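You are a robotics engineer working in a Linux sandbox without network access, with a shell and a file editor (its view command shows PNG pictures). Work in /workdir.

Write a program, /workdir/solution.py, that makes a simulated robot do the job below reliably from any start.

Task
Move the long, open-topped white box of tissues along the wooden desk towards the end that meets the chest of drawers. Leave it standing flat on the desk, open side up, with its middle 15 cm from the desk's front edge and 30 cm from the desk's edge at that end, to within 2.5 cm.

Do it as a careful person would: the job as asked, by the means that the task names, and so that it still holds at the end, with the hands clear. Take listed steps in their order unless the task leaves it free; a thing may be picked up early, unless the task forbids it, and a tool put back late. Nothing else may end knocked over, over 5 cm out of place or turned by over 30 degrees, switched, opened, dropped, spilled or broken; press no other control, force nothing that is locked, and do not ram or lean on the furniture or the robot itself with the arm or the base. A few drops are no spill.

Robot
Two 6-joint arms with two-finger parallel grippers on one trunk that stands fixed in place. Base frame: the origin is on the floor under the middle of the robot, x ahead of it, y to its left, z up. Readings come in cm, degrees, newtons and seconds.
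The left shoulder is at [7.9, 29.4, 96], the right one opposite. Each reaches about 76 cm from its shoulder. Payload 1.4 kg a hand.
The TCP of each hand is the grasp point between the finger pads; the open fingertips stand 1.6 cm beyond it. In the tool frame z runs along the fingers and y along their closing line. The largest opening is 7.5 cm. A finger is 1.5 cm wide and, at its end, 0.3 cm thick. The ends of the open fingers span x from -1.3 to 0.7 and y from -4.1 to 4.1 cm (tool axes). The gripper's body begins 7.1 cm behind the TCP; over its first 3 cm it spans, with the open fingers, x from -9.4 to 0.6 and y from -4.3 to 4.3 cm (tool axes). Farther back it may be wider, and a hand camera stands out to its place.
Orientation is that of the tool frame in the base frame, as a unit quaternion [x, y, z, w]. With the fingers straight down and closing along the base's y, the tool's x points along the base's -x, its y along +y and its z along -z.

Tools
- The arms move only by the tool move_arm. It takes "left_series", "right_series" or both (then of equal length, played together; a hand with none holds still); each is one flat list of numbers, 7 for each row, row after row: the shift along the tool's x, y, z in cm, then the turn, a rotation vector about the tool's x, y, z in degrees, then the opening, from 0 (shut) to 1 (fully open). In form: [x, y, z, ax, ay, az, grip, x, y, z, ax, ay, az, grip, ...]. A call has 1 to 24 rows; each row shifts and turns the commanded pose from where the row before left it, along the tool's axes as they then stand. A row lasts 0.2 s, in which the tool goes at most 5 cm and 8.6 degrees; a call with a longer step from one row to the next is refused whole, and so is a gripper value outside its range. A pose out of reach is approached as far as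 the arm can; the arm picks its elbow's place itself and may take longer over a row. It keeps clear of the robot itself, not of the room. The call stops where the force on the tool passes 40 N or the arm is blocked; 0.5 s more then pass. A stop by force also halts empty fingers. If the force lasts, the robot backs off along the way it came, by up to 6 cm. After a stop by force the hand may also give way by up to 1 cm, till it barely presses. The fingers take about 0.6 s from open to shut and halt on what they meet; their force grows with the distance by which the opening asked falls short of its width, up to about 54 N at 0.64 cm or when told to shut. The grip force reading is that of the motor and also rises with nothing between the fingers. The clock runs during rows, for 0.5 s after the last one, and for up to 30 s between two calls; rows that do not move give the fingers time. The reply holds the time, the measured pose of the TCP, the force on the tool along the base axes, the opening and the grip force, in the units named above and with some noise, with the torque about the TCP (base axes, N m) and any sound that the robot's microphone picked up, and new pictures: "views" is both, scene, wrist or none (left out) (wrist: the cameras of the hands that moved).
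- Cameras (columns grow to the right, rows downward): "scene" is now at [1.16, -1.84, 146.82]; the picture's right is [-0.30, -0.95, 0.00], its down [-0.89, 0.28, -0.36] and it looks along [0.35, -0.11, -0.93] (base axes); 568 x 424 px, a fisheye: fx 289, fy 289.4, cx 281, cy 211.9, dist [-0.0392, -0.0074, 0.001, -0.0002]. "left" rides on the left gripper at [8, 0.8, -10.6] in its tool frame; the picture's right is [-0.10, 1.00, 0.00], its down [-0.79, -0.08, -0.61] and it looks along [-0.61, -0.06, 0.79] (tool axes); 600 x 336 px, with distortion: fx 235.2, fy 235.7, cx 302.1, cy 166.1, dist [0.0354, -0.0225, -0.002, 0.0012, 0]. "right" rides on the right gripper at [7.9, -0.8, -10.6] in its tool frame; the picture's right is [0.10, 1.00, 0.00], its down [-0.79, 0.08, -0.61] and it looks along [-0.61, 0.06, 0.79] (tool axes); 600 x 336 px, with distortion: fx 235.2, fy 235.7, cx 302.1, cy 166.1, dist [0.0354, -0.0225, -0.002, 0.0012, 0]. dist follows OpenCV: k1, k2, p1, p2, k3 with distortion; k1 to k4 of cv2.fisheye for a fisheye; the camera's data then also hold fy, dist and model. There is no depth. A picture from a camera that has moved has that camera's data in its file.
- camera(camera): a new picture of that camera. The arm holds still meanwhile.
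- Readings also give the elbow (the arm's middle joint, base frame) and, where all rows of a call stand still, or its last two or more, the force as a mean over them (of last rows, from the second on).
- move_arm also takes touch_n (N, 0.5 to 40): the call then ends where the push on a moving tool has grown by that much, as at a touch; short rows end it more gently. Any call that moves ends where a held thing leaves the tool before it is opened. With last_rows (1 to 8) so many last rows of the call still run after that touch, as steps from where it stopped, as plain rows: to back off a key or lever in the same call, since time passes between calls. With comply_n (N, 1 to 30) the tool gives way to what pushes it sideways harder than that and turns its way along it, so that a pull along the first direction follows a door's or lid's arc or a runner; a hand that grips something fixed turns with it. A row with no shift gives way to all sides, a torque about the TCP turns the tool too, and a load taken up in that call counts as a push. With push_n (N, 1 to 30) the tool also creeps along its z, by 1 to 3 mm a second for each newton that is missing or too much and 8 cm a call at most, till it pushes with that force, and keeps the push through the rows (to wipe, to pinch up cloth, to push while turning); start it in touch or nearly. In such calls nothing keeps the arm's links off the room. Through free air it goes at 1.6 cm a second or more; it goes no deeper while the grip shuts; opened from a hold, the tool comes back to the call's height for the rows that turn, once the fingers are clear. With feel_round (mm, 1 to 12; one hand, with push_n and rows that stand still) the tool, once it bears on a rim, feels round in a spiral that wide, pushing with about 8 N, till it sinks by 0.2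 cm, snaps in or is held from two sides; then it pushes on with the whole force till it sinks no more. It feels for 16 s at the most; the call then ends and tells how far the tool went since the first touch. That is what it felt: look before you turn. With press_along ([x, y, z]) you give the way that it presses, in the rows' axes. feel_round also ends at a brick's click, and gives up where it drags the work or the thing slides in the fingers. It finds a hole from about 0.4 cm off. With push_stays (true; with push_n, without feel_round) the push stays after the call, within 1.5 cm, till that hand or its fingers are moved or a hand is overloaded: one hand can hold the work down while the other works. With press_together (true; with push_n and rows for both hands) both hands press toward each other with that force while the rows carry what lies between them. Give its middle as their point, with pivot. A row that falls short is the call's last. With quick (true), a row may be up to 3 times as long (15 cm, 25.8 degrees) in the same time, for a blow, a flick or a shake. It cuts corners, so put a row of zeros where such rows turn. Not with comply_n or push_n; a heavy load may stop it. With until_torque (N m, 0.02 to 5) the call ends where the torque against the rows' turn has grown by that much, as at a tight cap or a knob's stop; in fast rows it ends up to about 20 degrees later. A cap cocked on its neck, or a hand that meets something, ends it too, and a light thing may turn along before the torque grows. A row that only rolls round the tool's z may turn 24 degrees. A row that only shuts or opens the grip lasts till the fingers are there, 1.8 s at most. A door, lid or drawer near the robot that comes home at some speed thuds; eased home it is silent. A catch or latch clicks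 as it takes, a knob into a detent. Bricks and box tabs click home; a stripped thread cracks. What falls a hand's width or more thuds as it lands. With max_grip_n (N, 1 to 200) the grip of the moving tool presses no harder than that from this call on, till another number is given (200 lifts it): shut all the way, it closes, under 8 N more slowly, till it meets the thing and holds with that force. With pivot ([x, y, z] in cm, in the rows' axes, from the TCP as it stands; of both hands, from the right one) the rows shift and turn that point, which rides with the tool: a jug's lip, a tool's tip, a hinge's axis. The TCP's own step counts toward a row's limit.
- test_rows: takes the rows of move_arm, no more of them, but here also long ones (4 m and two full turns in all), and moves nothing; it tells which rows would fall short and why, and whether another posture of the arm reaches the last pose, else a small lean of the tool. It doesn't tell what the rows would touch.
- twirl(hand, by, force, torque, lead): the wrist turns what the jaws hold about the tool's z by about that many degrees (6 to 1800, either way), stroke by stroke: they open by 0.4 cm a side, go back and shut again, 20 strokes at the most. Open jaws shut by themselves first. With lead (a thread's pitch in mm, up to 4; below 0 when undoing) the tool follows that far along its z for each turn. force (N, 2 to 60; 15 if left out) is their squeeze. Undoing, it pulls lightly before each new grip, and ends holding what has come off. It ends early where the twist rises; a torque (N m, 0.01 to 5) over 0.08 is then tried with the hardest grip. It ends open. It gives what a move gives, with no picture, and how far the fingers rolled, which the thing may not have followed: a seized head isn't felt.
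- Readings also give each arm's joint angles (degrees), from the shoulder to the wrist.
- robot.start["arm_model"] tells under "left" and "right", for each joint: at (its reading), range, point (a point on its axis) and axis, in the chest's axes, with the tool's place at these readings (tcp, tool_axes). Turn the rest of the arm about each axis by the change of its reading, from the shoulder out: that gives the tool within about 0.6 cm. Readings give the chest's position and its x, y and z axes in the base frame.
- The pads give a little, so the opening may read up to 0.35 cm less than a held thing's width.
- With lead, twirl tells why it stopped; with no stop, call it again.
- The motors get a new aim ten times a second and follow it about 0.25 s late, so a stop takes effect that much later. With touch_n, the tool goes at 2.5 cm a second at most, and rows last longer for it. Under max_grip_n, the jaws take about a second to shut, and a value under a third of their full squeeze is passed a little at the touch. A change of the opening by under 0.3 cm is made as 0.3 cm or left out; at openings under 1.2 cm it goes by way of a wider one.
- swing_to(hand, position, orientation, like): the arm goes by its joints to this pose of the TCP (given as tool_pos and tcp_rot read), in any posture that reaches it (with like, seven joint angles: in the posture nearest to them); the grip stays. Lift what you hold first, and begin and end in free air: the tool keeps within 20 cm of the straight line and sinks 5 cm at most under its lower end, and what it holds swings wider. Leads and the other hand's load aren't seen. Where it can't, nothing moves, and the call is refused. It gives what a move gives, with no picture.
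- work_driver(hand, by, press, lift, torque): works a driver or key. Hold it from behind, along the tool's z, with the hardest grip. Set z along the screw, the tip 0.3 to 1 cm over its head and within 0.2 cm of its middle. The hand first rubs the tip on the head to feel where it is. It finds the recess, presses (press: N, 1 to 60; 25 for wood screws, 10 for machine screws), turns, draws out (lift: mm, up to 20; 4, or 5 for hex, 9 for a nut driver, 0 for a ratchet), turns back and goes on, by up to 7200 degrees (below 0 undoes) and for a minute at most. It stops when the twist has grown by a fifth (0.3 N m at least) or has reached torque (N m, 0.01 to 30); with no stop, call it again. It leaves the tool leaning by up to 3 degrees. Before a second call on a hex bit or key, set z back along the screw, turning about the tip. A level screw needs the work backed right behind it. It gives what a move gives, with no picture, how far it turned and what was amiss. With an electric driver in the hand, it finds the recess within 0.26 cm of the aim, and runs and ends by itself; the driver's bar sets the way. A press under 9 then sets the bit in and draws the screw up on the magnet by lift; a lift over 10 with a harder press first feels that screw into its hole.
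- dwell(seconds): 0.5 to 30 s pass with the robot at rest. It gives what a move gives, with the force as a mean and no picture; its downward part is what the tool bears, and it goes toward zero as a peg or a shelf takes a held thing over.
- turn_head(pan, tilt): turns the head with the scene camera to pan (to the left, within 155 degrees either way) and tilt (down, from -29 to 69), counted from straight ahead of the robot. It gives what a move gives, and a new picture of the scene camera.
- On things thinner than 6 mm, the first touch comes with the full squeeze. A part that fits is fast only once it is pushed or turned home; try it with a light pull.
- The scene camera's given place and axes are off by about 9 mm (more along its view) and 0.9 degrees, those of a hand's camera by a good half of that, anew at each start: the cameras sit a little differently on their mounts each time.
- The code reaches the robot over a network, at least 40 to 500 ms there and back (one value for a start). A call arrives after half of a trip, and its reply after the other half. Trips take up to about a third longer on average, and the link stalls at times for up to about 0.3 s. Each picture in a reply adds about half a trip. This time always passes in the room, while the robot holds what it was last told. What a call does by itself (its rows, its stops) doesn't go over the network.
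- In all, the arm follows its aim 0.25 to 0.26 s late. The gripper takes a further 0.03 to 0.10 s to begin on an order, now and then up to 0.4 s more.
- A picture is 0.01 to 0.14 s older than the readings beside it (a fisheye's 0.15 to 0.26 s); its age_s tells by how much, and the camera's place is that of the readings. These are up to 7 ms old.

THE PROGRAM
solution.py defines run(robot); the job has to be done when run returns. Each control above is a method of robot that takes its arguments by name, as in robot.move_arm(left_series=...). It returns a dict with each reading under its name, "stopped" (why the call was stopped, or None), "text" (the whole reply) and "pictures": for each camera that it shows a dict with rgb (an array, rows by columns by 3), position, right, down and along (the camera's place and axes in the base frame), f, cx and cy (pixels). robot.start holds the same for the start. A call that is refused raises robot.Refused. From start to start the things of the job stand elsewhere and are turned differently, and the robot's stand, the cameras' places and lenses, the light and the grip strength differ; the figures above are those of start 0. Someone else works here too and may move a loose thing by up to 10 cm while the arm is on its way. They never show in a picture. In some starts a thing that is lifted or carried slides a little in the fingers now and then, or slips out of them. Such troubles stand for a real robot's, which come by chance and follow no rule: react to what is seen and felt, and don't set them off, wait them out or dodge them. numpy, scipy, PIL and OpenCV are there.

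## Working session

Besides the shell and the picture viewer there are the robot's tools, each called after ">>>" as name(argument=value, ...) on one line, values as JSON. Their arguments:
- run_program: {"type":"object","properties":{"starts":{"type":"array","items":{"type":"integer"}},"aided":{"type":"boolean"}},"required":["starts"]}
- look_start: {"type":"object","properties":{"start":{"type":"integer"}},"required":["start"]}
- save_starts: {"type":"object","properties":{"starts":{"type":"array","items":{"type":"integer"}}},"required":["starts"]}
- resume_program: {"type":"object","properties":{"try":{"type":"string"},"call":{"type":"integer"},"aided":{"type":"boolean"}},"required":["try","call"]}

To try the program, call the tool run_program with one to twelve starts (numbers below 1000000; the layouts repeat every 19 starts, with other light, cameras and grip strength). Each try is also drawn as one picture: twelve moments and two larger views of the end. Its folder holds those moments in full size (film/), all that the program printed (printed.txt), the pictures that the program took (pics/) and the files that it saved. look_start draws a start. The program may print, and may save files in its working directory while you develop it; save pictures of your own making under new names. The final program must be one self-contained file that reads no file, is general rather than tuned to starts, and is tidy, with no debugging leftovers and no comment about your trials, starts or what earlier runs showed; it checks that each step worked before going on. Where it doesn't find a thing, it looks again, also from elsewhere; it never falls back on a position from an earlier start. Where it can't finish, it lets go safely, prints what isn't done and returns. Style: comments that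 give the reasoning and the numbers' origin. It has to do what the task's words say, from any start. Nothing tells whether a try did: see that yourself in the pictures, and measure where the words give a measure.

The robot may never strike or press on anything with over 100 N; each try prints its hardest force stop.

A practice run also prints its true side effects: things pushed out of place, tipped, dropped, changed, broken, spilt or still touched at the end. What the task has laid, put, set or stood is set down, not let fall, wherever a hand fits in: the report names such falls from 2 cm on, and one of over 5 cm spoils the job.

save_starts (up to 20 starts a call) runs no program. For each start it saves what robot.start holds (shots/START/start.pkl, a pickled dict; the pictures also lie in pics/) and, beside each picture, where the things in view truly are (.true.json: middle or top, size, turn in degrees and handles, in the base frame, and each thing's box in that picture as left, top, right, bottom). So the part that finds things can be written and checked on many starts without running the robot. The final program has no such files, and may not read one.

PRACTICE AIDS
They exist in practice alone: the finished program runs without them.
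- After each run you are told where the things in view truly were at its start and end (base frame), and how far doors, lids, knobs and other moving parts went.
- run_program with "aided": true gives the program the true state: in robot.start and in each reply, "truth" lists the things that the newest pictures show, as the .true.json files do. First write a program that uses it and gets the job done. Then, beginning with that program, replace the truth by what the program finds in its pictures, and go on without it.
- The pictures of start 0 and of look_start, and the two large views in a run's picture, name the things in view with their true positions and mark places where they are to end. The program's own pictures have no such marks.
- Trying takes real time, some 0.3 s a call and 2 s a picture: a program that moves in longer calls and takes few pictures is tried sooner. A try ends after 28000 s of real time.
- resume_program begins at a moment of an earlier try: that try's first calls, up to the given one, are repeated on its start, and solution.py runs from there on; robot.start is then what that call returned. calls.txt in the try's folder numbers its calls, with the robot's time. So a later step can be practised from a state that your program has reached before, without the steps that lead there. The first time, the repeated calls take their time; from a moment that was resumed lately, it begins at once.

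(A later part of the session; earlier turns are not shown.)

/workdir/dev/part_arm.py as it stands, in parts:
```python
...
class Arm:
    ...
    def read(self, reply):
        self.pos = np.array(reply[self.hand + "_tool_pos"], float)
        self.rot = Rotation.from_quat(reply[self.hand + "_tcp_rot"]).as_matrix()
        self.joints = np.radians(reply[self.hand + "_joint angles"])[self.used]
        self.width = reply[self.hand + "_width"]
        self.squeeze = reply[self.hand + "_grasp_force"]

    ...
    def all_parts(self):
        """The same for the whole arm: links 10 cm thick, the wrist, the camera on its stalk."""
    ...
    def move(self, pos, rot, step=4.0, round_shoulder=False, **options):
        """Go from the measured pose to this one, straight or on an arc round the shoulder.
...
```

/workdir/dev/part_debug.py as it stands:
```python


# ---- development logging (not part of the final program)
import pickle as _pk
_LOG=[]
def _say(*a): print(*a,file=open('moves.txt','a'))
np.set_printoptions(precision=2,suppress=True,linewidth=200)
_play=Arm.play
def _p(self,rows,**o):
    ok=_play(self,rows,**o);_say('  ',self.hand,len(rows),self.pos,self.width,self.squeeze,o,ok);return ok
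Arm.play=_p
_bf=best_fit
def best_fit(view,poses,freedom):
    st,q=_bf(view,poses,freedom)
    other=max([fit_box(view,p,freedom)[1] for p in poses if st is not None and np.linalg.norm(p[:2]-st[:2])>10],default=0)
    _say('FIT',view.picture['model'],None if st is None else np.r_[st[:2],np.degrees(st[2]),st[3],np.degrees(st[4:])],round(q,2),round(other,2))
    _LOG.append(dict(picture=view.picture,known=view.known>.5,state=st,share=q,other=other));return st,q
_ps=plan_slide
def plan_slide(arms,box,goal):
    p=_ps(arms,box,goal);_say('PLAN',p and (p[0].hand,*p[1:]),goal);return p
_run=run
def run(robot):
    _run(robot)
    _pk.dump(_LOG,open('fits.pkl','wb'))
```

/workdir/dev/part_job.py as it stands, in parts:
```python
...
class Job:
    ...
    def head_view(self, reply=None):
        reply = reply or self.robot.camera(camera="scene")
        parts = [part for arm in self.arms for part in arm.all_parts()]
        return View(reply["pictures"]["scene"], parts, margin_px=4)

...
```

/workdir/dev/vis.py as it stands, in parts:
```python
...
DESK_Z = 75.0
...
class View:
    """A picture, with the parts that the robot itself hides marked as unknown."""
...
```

View /workdir/runs/006_start0/film.png

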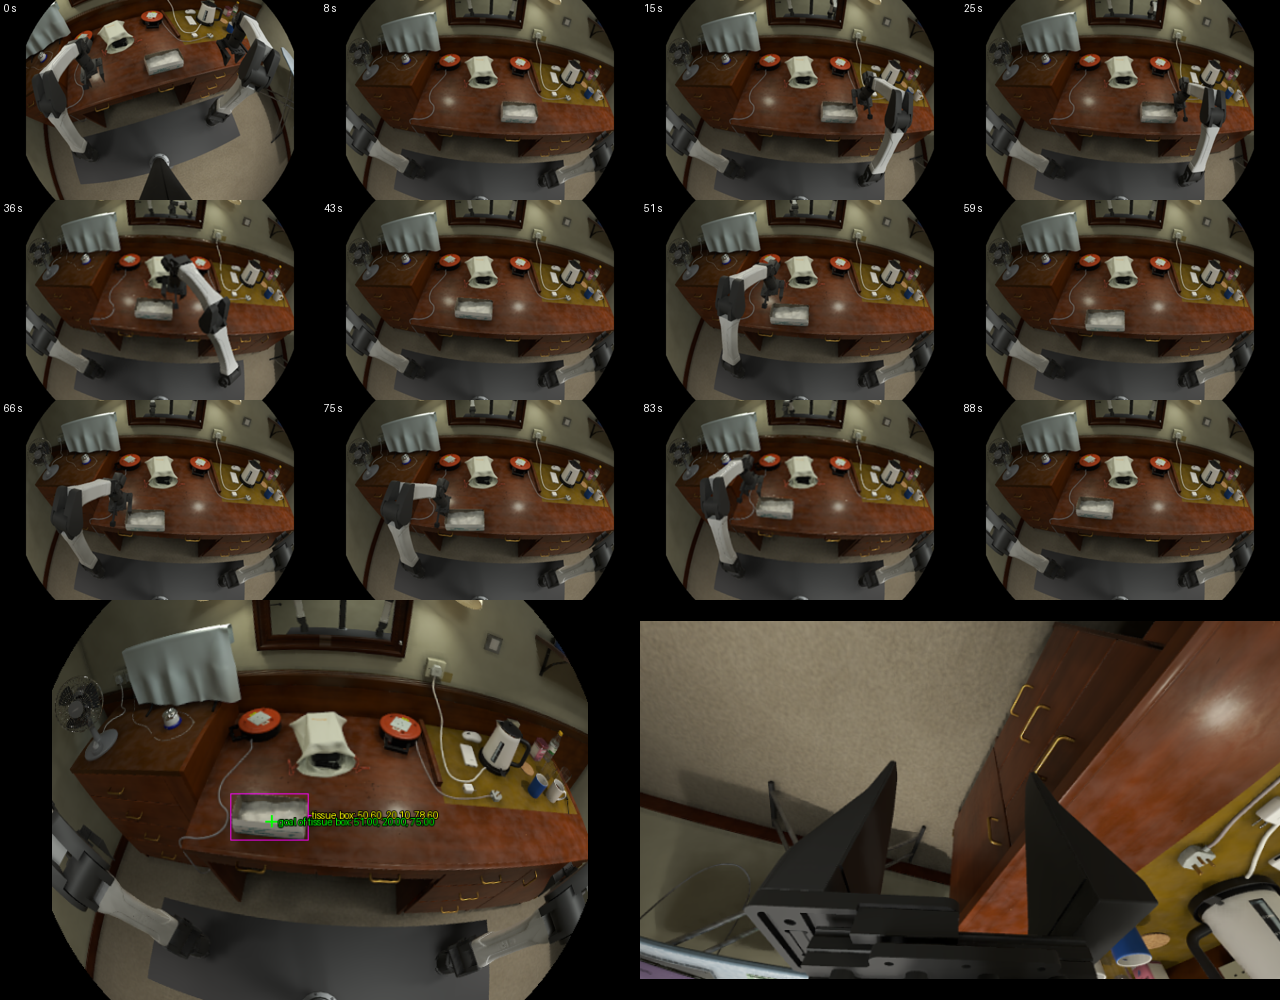

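```bash
cd /workdir && cat dev/build.sh && wc -l dev/part_*.py solution.py && cat dev/part_vision.py
```

```text
cd /workdir; cat dev/part_vision.py dev/part_arm.py dev/part_job.py > dev/vis.py
if [ "$1" = final ]; then cp dev/vis.py solution.py; else cat dev/vis.py dev/part_debug.py > solution.py; fi
  129 dev/part_arm.py
   24 dev/part_debug.py
  213 dev/part_job.py
  313 dev/part_vision.py
  679 solution.py
 1358 total
"""Slide the open box of tissues along the desk to its place near the chest of drawers.

The box is wider than the gripper opens, so a hand pinches one of its card walls and slides
it; the desk bears it all the way. The head camera measures the box against the desk's two
edges in one picture, where that camera's mounting error cancels. The hand's own camera
guides the fingers onto the wall. Lengths are in cm, angles in radians unless said otherwise.
A box pose is (x, y, heading of the long side).
"""
import itertools

import cv2
import numpy as np
from scipy.spatial.transform import Rotation

# The task's measures, to the middle of the box.
FROM_FRONT, FROM_END, TOLERANCE = 15.0, 30.0, 2.5
# Good enough as seen; the rest of the tolerance is left for the error of seeing.
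CLOSE_ENOUGH = 1.0

# The furniture and the box as they are made. The box's top flaps stand up, the long ones
# leaning in and the short ones out, so its foot and its rim differ (half length, half width).
DESK_Z = 75.0
BOX_HEIGHT = 7.2
BOX_FOOT, BOX_RIM = np.array([11.3, 5.9]), np.array([11.6, 5.4])
# The desk's front edge is rounded off: it juts out this far beyond its lit top.
EDGE_ROUNDING = 0.4

# The TCP goes this far below the rim: the pads then lie on the card, and the fingertips
# end about level with the tissues, 3 cm down.
PINCH_DEPTH = 1.4
# The card reads 0.25 to 0.4 cm between the pads. Asking for 0.1 cm, not for "shut", spares it
# the full squeeze at the first touch; 12 N is ample to slide a box of some 200 g.
PINCH_OPENING, PINCH_FORCE, FULL_OPENING = 0.1, 12.0, 7.5

# Head poses (pan, tilt in degrees): the first shows both the desk's end and the box's side of it.
HEAD_POSES = [(5, 52), (25, 56), (-20, 56), (5, 40), (-40, 50), (5, 66)]
# How far a fit may raise (cm) and tilt the box: not at all for the head camera, which is too far
# off to tell, and by the hand's own pose error (some mm, 2 to 6 degrees) for a hand's camera.
FLAT, HAND_ERROR = (0.01, 0.001), (0.7, 0.06)
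# Two slides do the job; the other rounds are for a box that was moved, missed or lost.
ROUNDS = 8


def rotmat(vector):
    return Rotation.from_rotvec(vector).as_matrix()


def rotvec(matrix):
    return Rotation.from_matrix(matrix).as_rotvec()


def turn_z(angle):
    return rotmat([0, 0, angle])


def direction(angle):
    return np.array([np.cos(angle), np.sin(angle)])


def half_turn(angle):
    """The angle within +-90 degrees: box and gripper look the same after half a turn."""
    return (angle + np.pi / 2) % np.pi - np.pi / 2


def limited(vector, length):
    return vector * min(1.0, length / max(np.linalg.norm(vector), 1e-9))


def corners(xs, ys, zs):
    return np.array(list(itertools.product(xs, ys, zs)), float)


# ------------------------------------------------------------------------------ seeing

class View:
    """A picture, with the parts that the robot itself hides marked as unknown."""

    def __init__(self, picture, robot_parts, margin_px):
        self.picture = picture
        self.position = np.array(picture["position"], float)
        self.axes = np.array([picture["right"], picture["down"], picture["along"]], float)
        # The 4 grey levels added keep the grain of dark parts out of the logarithms.
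        rgb = cv2.GaussianBlur(picture["rgb"].astype(np.float32), (0, 0), 0.8) + 4
        self.light = np.log(rgb.sum(axis=2))
        # Red over blue is high on the wood and low on card and tissue. Brightness drops out
        # of it, and a colour cast only adds a constant.
        self.warmth = np.log(rgb[..., 0] / rgb[..., 2])
        hidden = np.zeros(self.light.shape, np.uint8)
        for part in robot_parts:
            outline = np.clip(self.project(part), -3000, 3000).astype(np.int32)
            cv2.fillConvexPoly(hidden, cv2.convexHull(outline), 1)
        hidden = cv2.dilate(hidden, np.ones((2 * margin_px + 1,) * 2, np.uint8))
        self.known = 1 - hidden.astype(np.float32)

    def project(self, points):
        """Pixels of base-frame points, by OpenCV's lens models."""
        p = self.picture
        x, y, z = np.moveaxis((points - self.position) @ self.axes.T, -1, 0)
        k = p["dist"]
        if p["model"] == "fisheye":
            r = np.hypot(x, y) + 1e-9
            t = np.arctan2(r, z)
            scale = t * (1 + k[0] * t**2 + k[1] * t**4 + k[2] * t**6 + k[3] * t**8) / r
            u, v = x * scale, y * scale
        else:
            a, b = x / np.maximum(z, 0.1), y / np.maximum(z, 0.1)
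            # Beyond the picture's corners the polynomial would fold points back into it.
            r2 = np.minimum(a * a + b * b, 2.5)
            scale = 1 + k[0] * r2 + k[1] * r2**2 + k[4] * r2**3
            u = a * (scale + 2 * k[3] * np.clip(a, -2, 2)) + k[3] * r2
            v = b * (scale + 2 * k[2] * np.clip(b, -2, 2)) + k[2] * r2
            u, v = u + 2 * k[2] * np.clip(a * b, -2, 2), v + 2 * k[3] * np.clip(a * b, -2, 2)
        return np.stack([p["cx"] + p["f"] * u, p["cy"] + p["fy"] * v], axis=-1)

    def grid(self, origin, angle, forward, sideways, height=0.0):
        """Pixels of a level grid over the desk; its rows step along the given angle."""
        xy = (origin + forward[:, None, None] * direction(angle)
              + sideways[None, :, None] * direction(angle + np.pi / 2))
        return self.project(np.dstack([xy, np.full(xy.shape[:2], DESK_Z + height)]))


def sample(image, pixels):
    """The image's values at a 2-D array of pixels; 0 outside it."""
    return cv2.remap(image, np.clip(pixels, -9, 9999).astype(np.float32), None, cv2.INTER_LINEAR)


def edge_steps(view, wood, origin, angle, forward, sideways):
    """How much brighter it is 0.5 cm ahead than 0.5 cm back, where both are wood."""
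    ahead, back = (view.grid(origin, angle, forward + d, sideways) for d in (0.5, -0.5))
    step = sample(view.light, ahead) - sample(view.light, back)
    return step * sample(wood, ahead) * sample(wood, back)


def find_edge(view, wood, origin, angles, forward, sideways):
    """The straight edge where darker, upright wood gives way to the lit desk top.

    Returns (strength, a point on it, angle of its normal into the desk).
    """
    best = (-1.0, origin, 0.0)
    for angle in angles:
        # Clipped, so that a long edge wins over a short, strong one.
        steps = edge_steps(view, wood, origin, angle, forward, sideways)
        strength = np.clip(steps, -0.4, 0.4).mean(axis=1)
        if strength.max() > best[0]:
            best = (strength.max(), origin + forward[strength.argmax()] * direction(angle), angle)
    strength, point, angle = best
    # Find the step anew on each 3 cm of the edge, and lay a line through these places.
    near = np.arange(-1.5, 1.51, 0.1)
    steps = cv2.blur(edge_steps(view, wood, point, angle, near, sideways), (3, 3))
    clear = steps.max(axis=0) > 0.2
    if clear.sum() < 10:
        return 0.0, point, angle
    along, off = sideways[clear], near[steps.argmax(axis=0)][clear]
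    weights = np.ones(len(off))
    for _ in range(6):
        slope, shift = np.polyfit(along, off, 1, w=weights)
        weights = 1 / np.hypot(1, (off - shift - slope * along) / 0.15)
    middle = along.mean()
    point = point + (shift + slope * middle) * direction(angle) + middle * direction(angle + np.pi / 2)
    return strength, point, angle - np.arctan(slope)


class Desk:
    """The front edge and the end at the chest, each as a point and a normal into the desk."""

    def __init__(self, front, end):
        self.normals = np.array([direction(front[1]), direction(end[1])])
        self.offsets = np.array([self.normals[0] @ front[0] - EDGE_ROUNDING, self.normals[1] @ end[0]])
        self.goal = np.linalg.solve(self.normals, self.offsets + [FROM_FRONT, FROM_END])

    def distances(self, xy):
        """From the front edge and from the end."""
        return xy @ self.normals.T - self.offsets


def find_desk(view):
    """The desk in a picture of the head camera, or None."""
    levels = np.clip(view.warmth * 100, 0, 255).astype(np.uint8)
    cut, _ = cv2.threshold(levels[view.known > 0][None], 0, 1, cv2.THRESH_OTSU)
    wood = (cv2.GaussianBlur(levels, (0, 0), 1.5) > cut) * view.known
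    # The front edge faces the robot and lies within its arms' reach.
    strength, front, inward = find_edge(view, wood, np.zeros(2), np.radians(np.arange(-30, 30.1, 1)),
                                        np.arange(15, 70, 0.3), np.arange(-60, 40, 1.0))
    # Both edges step by 0.4 or more in log brightness; grain and shadows stay under 0.1.
    if strength < 0.15:
        return None
    # Only the end at the chest has wood beyond it; at a free end there would be floor.
    depths = np.arange(3, 38, 1.0)
    ends = [find_edge(view, wood, front, inward - side * np.radians([88, 90, 92]),
                      np.arange(-110, 10, 0.3), side * depths) for side in (1, -1)]
    strength, end, across = max(ends, key=lambda edge: edge[0])
    return Desk((front, inward), (end, across)) if strength >= 0.15 else None


def search_box(view, centre, reach, headings, desk=None):
    """Rough poses of the most box-like pale patches within reach of the centre, best first."""
    cell = 0.5
    ticks = np.arange(-reach - 16, reach + 16, cell)
    half = np.round(BOX_FOOT / cell).astype(int)
    patches = []
    for heading in headings:
        # A place on the desk is under the box only if the whole column over it looks pale.
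        # That leaves the box's footprint, and wipes out flat things: glare and cables.
        columns = [view.grid(centre, heading, ticks, ticks, h) for h in (0.6, 3.5, 6.5)]
        warmth = np.max([sample(view.warmth, c) for c in columns], axis=0)
        known = np.min([sample(view.known, c) for c in columns], axis=0)

        def patch(size, shift=(0, 0)):
            """Mean warmth and known share of a rectangle at a shift from each cell."""
            total, share = (np.roll(cv2.blur(a, (int(size[1]), int(size[0]))), np.negative(shift), (0, 1))
                            for a in (warmth * known, known))
            return total / np.maximum(share, 1e-3), share

        # Each of the four sides has to be pale within and wood without.
        inside, _ = patch(2 * half - 3)
        score = 0
        for axis, sign in itertools.product((0, 1), (1, -1)):
            out = sign * np.eye(2, dtype=int)[axis]
            size = np.where(out, 5, 2 * half - 3)
            inner, inner_share = patch(size, out * (half - 3))
            outer, outer_share = patch(size, out * (half + 3))
            trust = np.minimum(np.minimum(inner_share, outer_share) / 0.3, 1)
            score = score + trust * np.clip(outer - np.maximum(inner, inside), -0.3, 0.6) / 4
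        xy = centre + ticks[:, None, None] * direction(heading) + ticks[None, :, None] * direction(heading + np.pi / 2)
        allowed = np.linalg.norm(xy - centre, axis=2) <= reach
        if desk is not None:
            allowed &= (desk.distances(xy) > 0).all(axis=2)
        # A box in full view scores about 0.5, one with two sides hidden half of that.
        score = np.where(allowed & (score > 0.2), score, 0).astype(np.float32)
        for index in zip(*np.nonzero((score > 0) & (score == cv2.dilate(score, np.ones((7, 7)))))):
            patches.append((score[index], np.array([*xy[index], heading])))
    # The best few of each place, so that a large pale thing (a bag) cannot crowd out the box.
    poses = []
    for _, pose in sorted(patches, key=lambda patch: -patch[0]):
        if sum(np.linalg.norm(pose[:2] - other[:2]) < 10 for other in poses) < 3:
            poses.append(pose)
    return poses[:12]


def box_frame(state):
    """Foot middle and axes for the state (x, y, heading, rise, tilt about x, tilt about y)."""
    return (np.array([state[0], state[1], DESK_Z + state[3]]),
            rotmat([state[4], state[5], 0]) @ turn_z(state[2]))


def outline_points(eye):
    """Points along the box's outline as seen from the eye, and their edges' directions (box axes)."""
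    ring = np.array([[1, 1], [-1, 1], [-1, -1], [1, -1]])
    foot = np.c_[ring * BOX_FOOT, np.zeros(4)]
    rim = np.c_[ring * BOX_RIM, np.full(4, BOX_HEIGHT)]
    faces_eye = [np.cross(foot[(i + 1) % 4] - foot[i], rim[i] - foot[i]) @ (eye - foot[i]) > 0 for i in range(4)]
    edges = []
    for i in range(4):
        level = foot if faces_eye[i] else rim
        edges.append((level[i], level[(i + 1) % 4]))
        if faces_eye[i] != faces_eye[i - 1]:
            edges.append((foot[i], rim[i]))
    points, tangents = [], []
    for a, b in edges:
        length = np.linalg.norm(b - a)
        # The corners are left out: the flaps gape there.
        for s in np.arange(1.0, length - 0.9, 0.5):
            points.append(a + (b - a) * s / length)
            tangents.append((b - a) / length)
    return np.array(points), np.array(tangents)


def fit_box(view, pose, freedom):
    """Lay the box's outline on the pale-to-wood edges of the picture.

    freedom is how far rise and tilt may be off. Returns the state (see box_frame) and the
    share of the outline that was found again.
    """
    first = np.r_[pose, 0, 0, 0]
    spread = np.r_[3.0, 3.0, 0.2, freedom[0], freedom[1], freedom[1]]
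    state = first.copy()

    def pixels(state, points):
        origin, axes = box_frame(state)
        return view.project(points @ axes.T + origin)

    for reach in (2.0, 1.5, 1.0, 0.7, 0.7):
        origin, axes = box_frame(state)
        points, tangents = outline_points((view.position - origin) @ axes)
        at = pixels(state, points)
        normals = (pixels(state, points + 0.1 * tangents) - at)[:, ::-1] * [1, -1]
        normals /= np.linalg.norm(normals, axis=1)[:, None]
        normals *= np.sign(np.sum(normals * (at - pixels(state, np.array([0, 0, 3.0]))), axis=1))[:, None]
        px_per_cm = view.picture["f"] / np.linalg.norm(points @ axes.T + origin - view.position, axis=1)
        normals *= px_per_cm[:, None]
        offsets = np.linspace(-reach, reach, 41)
        lines = at[:, None] + offsets[None, :, None] * normals[:, None]
        # The rise of warmth over 0.5 cm, outward.
        ends = [lines + d * normals[:, None] for d in (0.25, -0.25)]
        known = sample(view.known, ends[0]) * sample(view.known, ends[1]) > 0.99
        rise = (sample(view.warmth, ends[0]) - sample(view.warmth, ends[1])) * known
        rise = cv2.GaussianBlur(rise, (0, 0), sigmaX=3.0 / reach, sigmaY=0.7)
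        gap = offsets[rise.argmax(axis=1)]
        found = (rise.max(axis=1) > 0.12) & known[:, 15:26].all(axis=1)
        slopes = np.stack([np.sum((pixels(state + d, points) - at) * normals, axis=1) / px_per_cm**2 / 1e-3
                           for d in np.eye(6) * 1e-3], axis=1)
        change = np.zeros(6)
        for _ in range(5):
            # Edges that belong to something else lose their say; 0.3 cm is the card's waviness.
            weights = found / (1 + ((gap - slopes @ change) / (0.3 * reach)) ** 2) / 0.3**2
            change = np.linalg.solve(slopes.T @ (slopes * weights[:, None]) + np.diag(spread**-2),
                                     slopes.T @ (weights * gap) + (first - state) / spread**2)
        state = state + change
    return state, np.mean(found & (np.abs(gap - slopes @ change) < 0.4))


def best_fit(view, poses, freedom):
    return max((fit_box(view, pose, freedom) for pose in poses), key=lambda fit: fit[1], default=(None, 0.0))
```

```bash
cd /workdir && cat dev/part_arm.py && cat dev/part_debug.py
```

```text
# ------------------------------------------------------------------------------ the arms

def hand_axes(heading, lean):
    """Fingers down, leaning forward by lean degrees, closing across the heading."""
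    return turn_z(heading) @ rotmat([0, -np.radians(lean), 0]) @ np.diag([-1.0, 1.0, -1.0])


class Arm:
    """One arm: its kinematics, its last readings and its moves in the base frame."""

    def __init__(self, robot, hand):
        self.robot, self.hand = robot, hand
        self.side = 1 if hand == "left" else -1
        model = robot.start["arm_model"][hand]
        chest, axes = np.array(robot.start["chest position"]), np.array(robot.start["chest axes"])
        self.used = [i for i, axis in enumerate(model["axis"]) if any(axis)]
        self.model_joints = np.radians(model["at"])[self.used]
        self.ranges = np.radians(model["range"])[self.used]
        self.points = np.array(model["point"])[self.used] @ axes + chest
        self.axes = np.array(model["axis"])[self.used] @ axes
        self.model_pos = np.array(model["tcp"]) @ axes + chest
        self.model_rot = (np.array(model["tool_axes"]) @ axes).T
        self.read(robot.start)
        self.grip = 1.0

    def read(self, reply):
        self.pos = np.array(reply[self.hand + "_tool_pos"], float)
        self.rot = Rotation.from_quat(reply[self.hand + "_tcp_rot"]).as_matrix()
        self.joints = np.radians(reply[self.hand + "_joint angles"])[self.used]
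        self.width = reply[self.hand + "_width"]
        self.squeeze = reply[self.hand + "_grasp_force"]

    def forward(self, joints):
        """The tool's place and axes, and each joint's place and axis."""
        rot, shift, points, axes = np.eye(3), np.zeros(3), [], []
        turns = rotmat(self.axes * (joints - self.model_joints)[:, None])
        for point, axis, turn in zip(self.points, self.axes, turns):
            points.append(rot @ point + shift)
            axes.append(rot @ axis)
            shift, rot = shift + rot @ (point - turn @ point), rot @ turn
        return rot @ self.model_pos + shift, rot @ self.model_rot, np.array(points), np.array(axes)

    def solve(self, pos, rot, bend, joints=None):
        """Elbow-up joint angles for the pose with the elbow bent by bend degrees or more; else None."""
        if joints is None:
            x, y, _ = pos - self.points[0]
            joints = np.r_[-self.side * np.arctan2(y, x), np.radians([40, 70, 50, 90, 0])]
        # Leave 6 degrees to each stop for corrections.
        low, high = self.ranges[:, 0] + 0.1, self.ranges[:, 1] - 0.1
        low[2] = np.radians(bend)
        for _ in range(20):
            at, axes_at, points, axes = self.forward(joints)
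            # Turns count as the shift they make at 20 cm, about the hand's length.
            error = np.r_[pos - at, 20 * rotvec(rot @ axes_at.T)]
            if np.linalg.norm(error) < 0.1:
                return joints
            slopes = np.vstack([np.cross(axes, at - points).T, 20 * axes.T])
            change = np.linalg.solve(slopes.T @ slopes + np.eye(6), slopes.T @ error)
            joints = np.clip(joints + limited(change, 0.5), low, high)
        return None

    def finger_parts(self):
        """Convex point sets round the two fingers and the gripper's body."""
        parts = [corners((-9.4, 0.6), (-5, 5), (-7.1, -9))]
        for side in (1, -1):
            face = self.width / 2
            parts.append(np.vstack([corners((-1.3, 0.7), (side * face, side * (face + 0.4)), (1.6,)),
                                    corners((-7.0, 0.6), (side * face, side * (face + 2.5)), (-7.1,))]))
        return [part @ self.rot.T + self.pos for part in parts]

    def all_parts(self):
        """The same for the whole arm: links 10 cm thick, the wrist, the camera on its stalk."""
        points = self.forward(self.joints)[2]
        cube = corners(*[(-1, 1)] * 3)
        ball = np.vstack([cube / np.sqrt(3), np.eye(3), -np.eye(3)])
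        tool = np.array([[-4.4, 0, -9], [9, 0, -11]]) @ self.rot.T + self.pos
        links = [(points[1], points[2], 6.5), (points[2], points[3], 5.5), (points[3], tool[0], 5.5),
                 (tool[0], tool[1], 2.5)]
        return self.finger_parts() + [np.vstack([a + r * ball, b + r * ball]) for a, b, r in links]

    def play(self, rows, **options):
        """Run the rows, 24 to a call. True if nothing stopped them."""
        for first in range(0, len(rows), 24):
            series = np.ravel(rows[first:first + 24]).tolist()
            reply = self.robot.move_arm(**{self.hand + "_series": series}, **options)
            self.read(reply)
            if reply["stopped"]:
                print(f"{self.hand} arm: {reply['stopped']}")
                return False
        return True

    def move(self, pos, rot, step=4.0, round_shoulder=False, **options):
        """Go from the measured pose to this one, straight or on an arc round the shoulder.

        Counting from the measured pose takes up what the soft joints trailed so far.
        """
        shoulder = self.points[0] * [1, 1, 0]
        ends = np.array([self.pos, pos]) - shoulder
        if round_shoulder:
            ends = np.c_[np.hypot(ends[:, 0], ends[:, 1]), np.arctan2(ends[:, 1], ends[:, 0]), ends[:, 2]]

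        def path(count):
            p = np.linspace(*ends, count + 1)
            return np.c_[p[:, :1] * direction(p[:, 1]).T, p[:, 2]] if round_shoulder else p

        turn = rotvec(self.rot.T @ rot)
        longest = 20 * np.linalg.norm(np.diff(path(20), axis=0), axis=1).max()
        # A row may turn by 8.6 degrees at most.
        count = int(np.ceil(max(1, longest / step, np.degrees(np.linalg.norm(turn)) / 7)))
        rows = [[*(shift @ self.rot @ rotmat(turn * i / count)), *np.degrees(turn / count), self.grip]
                for i, shift in enumerate(np.diff(path(count), axis=0))]
        # A last row of rest lets the arm catch up before anything is read or seen.
        return self.play(rows + [[0] * 6 + [self.grip]], **options)

    def set_grip(self, grip, **options):
        self.grip = grip
        return self.play([[0] * 6 + [grip]] * 2, **options)

    def park(self):
        """Swing out beside the robot, clear of the furniture and of the head camera's view."""
        pos = np.array([14.0, 55.0 * self.side, DESK_Z + 25])
        if np.linalg.norm(self.pos - pos) < 5:
            return
        # The fingertips first have to be well above the box.
        if self.pos[2] < DESK_Z + 14:
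            self.move(np.r_[self.pos[:2], DESK_Z + 16], self.rot)
        self.move(pos, hand_axes(np.radians(75) * self.side, 0), round_shoulder=True)


# ---- development logging (not part of the final program)
import pickle as _pk
_LOG=[]
def _say(*a): print(*a,file=open('moves.txt','a'))
np.set_printoptions(precision=2,suppress=True,linewidth=200)
_play=Arm.play
def _p(self,rows,**o):
    ok=_play(self,rows,**o);_say('  ',self.hand,len(rows),self.pos,self.width,self.squeeze,o,ok);return ok
Arm.play=_p
_bf=best_fit
def best_fit(view,poses,freedom):
    st,q=_bf(view,poses,freedom)
    other=max([fit_box(view,p,freedom)[1] for p in poses if st is not None and np.linalg.norm(p[:2]-st[:2])>10],default=0)
    _say('FIT',view.picture['model'],None if st is None else np.r_[st[:2],np.degrees(st[2]),st[3],np.degrees(st[4:])],round(q,2),round(other,2))
    _LOG.append(dict(picture=view.picture,known=view.known>.5,state=st,share=q,other=other));return st,q
_ps=plan_slide
def plan_slide(arms,box,goal):
    p=_ps(arms,box,goal);_say('PLAN',p and (p[0].hand,*p[1:]),goal);return p
_run=run
def run(robot):
    _run(robot)
    _pk.dump(_LOG,open('fits.pkl','wb'))
```

```bash
cd /workdir && cat dev/part_job.py
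```

```text
# ------------------------------------------------------------------------------ planning

def wall_middle(box, wall):
    """The middle of a wall (0 and 2 are the short ones), seen from above."""
    return box[:2] + BOX_FOOT[wall % 2] * direction(box[2] + wall * np.pi / 2)


def pinch_pose(box, wall, lean):
    """The fingers close across the wall; leaning within its plane only adds reach."""
    heading = half_turn(box[2] + (wall - 1) * np.pi / 2)
    return np.r_[wall_middle(box, wall), DESK_Z + BOX_HEIGHT - PINCH_DEPTH], hand_axes(heading, lean)


def look_pose(box, wall, lean):
    """Drawn back till the hand's camera has the whole box in the clear part over the fingertips."""
    _, rot = pinch_pose(box, wall, lean)
    target = np.r_[box[:2] + 0.6 * (wall_middle(box, wall) - box[:2]), DESK_Z + BOX_HEIGHT / 2]
    return target + rot @ [3, 0, -17], rot


def plan_slide(arms, box, goal):
    """The arm, wall and lean that take the box farthest toward the goal, and where it gets to."""
    path = np.linspace(box, goal, int(np.ceil(np.linalg.norm(goal[:2] - box[:2]) / 2)) + 1)
    plans = []
    # Lean of the fingers and least bend of the elbow; the last is for a box far back on the desk.
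    postures = [(15, 40), (25, 40), (35, 40), (45, 35), (52, 15)]
    for arm, wall, (lean, bend) in itertools.product(arms, range(4), postures):
        # An arm takes the wall that faces its own side, and goes only a little past the robot's
        # middle: farther over, it would hide the box from the head camera.
        if arm.side * np.sin(box[2] + wall * np.pi / 2) < 0.6:
            continue
        joints = arm.solve(*look_pose(box, wall, lean), bend)
        reached = 0
        for pose in path:
            pos, rot = pinch_pose(pose, wall, lean)
            if joints is None or arm.side * pos[1] < -4:
                break
            joints = arm.solve(pos, rot, bend, joints)
            reached += joints is not None
        if reached > 1:
            # Each 2 cm of way left counts 1 and a further pinch 15. A steep lean brings the
            # hand's camera low over the desk, so it is taken only for a real gain.
            left = len(path) - reached
            cost = left + 15 * (left > 0) + (lean - 15) ** 2 / 30
            plans.append((cost, arm, wall, lean, path[reached - 1]))
    return min(plans, key=lambda plan: plan[0])[1:] if plans else None


# ------------------------------------------------------------------------------ the job

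class Job:
    def __init__(self, robot):
        self.robot = robot
        self.arms = [Arm(robot, "left"), Arm(robot, "right")]
        self.desk = None

    def head_view(self, reply=None):
        reply = reply or self.robot.camera(camera="scene")
        parts = [part for arm in self.arms for part in arm.all_parts()]
        return View(reply["pictures"]["scene"], parts, margin_px=4)

    def survey(self):
        """With both arms out of the way, find the desk's edges and the upright box; else None."""
        for arm in self.arms:
            arm.park()
        for pan, tilt in HEAD_POSES:
            self.robot.turn_head(pan=pan, tilt=tilt)
            # A fisheye picture is up to 0.26 s old, so take a new one with the head at rest.
            view = self.head_view()
            self.desk = find_desk(view) or self.desk
            if self.desk is None:
                continue
            poses = search_box(view, np.array([45.0, 0.0]), 70, np.radians(np.arange(0, 180, 10)), self.desk)
            state, share = best_fit(view, poses, FLAT)
            # Other pale things match under half of the box's outline.
            if share >= 0.52:
                return state[:3]
        return None

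    def track(self, expected):
        """The box's pose by the head camera, near where it should be and partly hidden; else None."""
        view = self.head_view()
        poses = search_box(view, expected[:2], 12, expected[2] + np.radians([-10, 0, 10]), self.desk)
        state, share = best_fit(view, poses + [expected], FLAT)
        if share < 0.33:
            return None
        return np.r_[state[:2], expected[2] + half_turn(state[2] - expected[2])]

    def has_moved(self, box):
        """Whether the box is no longer where the survey saw it; a partly hidden one reads 1 cm off."""
        seen = self.track(box)
        return seen is not None and np.linalg.norm(seen[:2] - box[:2]) > 1.5

    def look_from_hand(self, arm, box, wall, lean):
        """The pinch pose in the hand's own reckoning, or None if its camera does not find the box."""
        pos, rot = look_pose(box, wall, lean)
        for step_back in (0, 4):
            if not arm.move(pos - step_back * rot[:, 2], rot, round_shoulder=True):
                return None
            picture = self.robot.camera(camera=arm.hand)["pictures"][arm.hand]
            view = View(picture, arm.finger_parts(), margin_px=6)
            poses = search_box(view, box[:2], 12, box[2] + np.radians([-15, 0, 15]))
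            state, share = best_fit(view, poses + [box], HAND_ERROR)
            # The two cameras disagree by 4 cm at most; beyond that the box has been moved.
            if share >= 0.45 and np.linalg.norm(state[:2] - box[:2]) < 5:
                origin, axes = box_frame(state)
                middle = wall_middle(np.zeros(3), wall)
                pos = origin + axes @ np.r_[middle, BOX_HEIGHT - PINCH_DEPTH]
                usual_pos, rot = pinch_pose(state[:3], wall, lean)
                # The fingertips' height is read to some millimetres, so allow no more than 1 cm.
                pos[2] = np.clip(pos[2], usual_pos[2] - 1, usual_pos[2] + 0.5)
                return pos, rot
        return None

    def pinch(self, arm, box, wall, lean):
        """Take the wall between the fingers. True if it is there."""
        arm.set_grip(1.0)
        pose = self.look_from_hand(arm, box, wall, lean)
        if pose is None:
            print("The hand's camera does not find the box in its place.")
            return False
        pos, rot = pose
        # Halt with the fingertips 2 cm over the rim, and again astride the wall, to see that
        # nobody has moved the box. The joints' friction changes by some 12 N as the arm sets
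        # off, so the limit for a touch lies above that.
        for back, options in ((6, dict(step=2.5)), (0, dict(step=1, touch_n=18))):
            if not arm.move(pos - back * rot[:, 2], rot, **options):
                return False
            if self.has_moved(box):
                print("The box has been moved.")
                return False
        arm.set_grip(PINCH_OPENING / FULL_OPENING, max_grip_n=PINCH_FORCE)
        if not holds_card(arm):
            print("The fingers have closed on nothing.")
            return False
        return True

    def slide(self, arm, box, wall, target):
        """Slide the pinched box to the target, in stretches, each set by a new look at the box."""
        height, axes = arm.pos[2], arm.rot
        for _ in range(12):
            # Where the arm hides too much of the box, the hand's own way stands in for a look.
            seen = self.track(box)
            if seen is not None and np.linalg.norm(seen[:2] - box[:2]) > 5:
                print("The box has not followed the hand.")
                return
            box = box if seen is None else seen
            way = target - box
            # The soft joints do not answer to steps under about 0.3 cm.
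            if np.linalg.norm(way[:2]) < 0.35:
                return
            way *= min(1.0, 15 / np.linalg.norm(way[:2]))
            shift = wall_middle(box + way, wall) - wall_middle(box, wall)
            start_pos, start_twist = arm.pos, rotvec(arm.rot @ axes.T)[2]
            # At the height of the pinch the desk bears the box.
            if not arm.move(np.r_[arm.pos[:2] + shift, height], turn_z(start_twist + way[2]) @ axes, step=1.5):
                return
            if not holds_card(arm):
                print("The box has slipped from the fingers.")
                return
            turned = box + [0, 0, rotvec(arm.rot @ axes.T)[2] - start_twist]
            carried = wall_middle(box, wall) + (arm.pos - start_pos)[:2] - wall_middle(turned, wall)
            box = turned + np.r_[carried, 0]

    def let_go(self, arm):
        """Open, and draw the fingers out of the box along their own length."""
        if arm.grip < 1:
            arm.set_grip(1.0)
        if arm.pos[2] < DESK_Z + 14:
            arm.move(arm.pos - (DESK_Z + 15 - arm.pos[2]) * arm.rot[:, 2] / -arm.rot[2, 2], arm.rot, step=2)

    def work(self):
        """Look, slide and look again till the box is in place. Returns what is amiss, or None."""
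        heading = None
        for rounds_left in range(ROUNDS, -1, -1):
            box = self.survey()
            if box is None:
                return "the desk's edges or the upright box could not be found"
            # Nothing asks for a turn, so the box keeps the heading it was found with.
            heading = box[2] if heading is None else heading
            goal = np.r_[self.desk.goal, box[2] + half_turn(heading - box[2])]
            off = np.linalg.norm(goal[:2] - box[:2])
            print("The box's middle is {:.1f} cm from the front edge and {:.1f} cm from the end."
                  .format(*self.desk.distances(box[:2])))
            plan = plan_slide(self.arms, box, goal) if off > CLOSE_ENOUGH and rounds_left else None
            if plan is None:
                return None if off <= TOLERANCE else f"the box is still {off:.1f} cm from its place"
            arm, wall, lean, target = plan
            if self.pinch(arm, box, wall, lean):
                self.slide(arm, box, wall, target)
            self.let_go(arm)


def holds_card(arm):
    """Empty fingers get to the opening asked for; the card keeps them wider."""
    return PINCH_OPENING + 0.07 < arm.width < 1.5


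def run(robot):
    job = Job(robot)
    try:
        amiss = job.work()
    except robot.Refused as refusal:
        amiss = f"the robot refused a step ({refusal})"
        for arm in job.arms:
            try:
                job.let_go(arm)
                arm.park()
            except robot.Refused:
                print(f"The {arm.hand} hand could not be drawn back.")
    print(f"Not done: {amiss}." if amiss else "Done: the box stands in its place and the hands are clear.")
```

```bash
cd /workdir && python - <<'EOF'
import re
p='dev/part_job.py'
s=open(p).read()
s=s.replace('''    def head_view(self, reply=None):
        reply = reply or self.robot.camera(camera="scene")
        parts = [part for arm in self.arms for part in arm.all_parts()]
        return View(reply["pictures"]["scene"], parts, margin_px=4)
''','''    def head_view(self):
        picture = self.robot.camera(camera="scene")["pictures"]["scene"]
        return View(picture, [part for arm in self.arms for part in arm.all_parts()], margin_px=4)
''')
s=s.replace('''            arm.move(arm.pos - (DESK_Z + 15 - arm.pos[2]) * arm.rot[:, 2] / -arm.rot[2, 2], arm.rot, step=2)
''','''            fingers = arm.rot[:, 2]
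            arm.move(arm.pos + fingers * (DESK_Z + 16 - arm.pos[2]) / fingers[2], arm.rot, step=2)
''')
open(p,'w').write(s)
EOF
sh dev/build.sh && python -c "import solution" && ls runs | tail -12
```

```text
005_start4
005_start5
005_start6
005_start7
005_start8
005_start9
006_start0
006_start1
006_start11
006_start13
006_start4
006_start6
```

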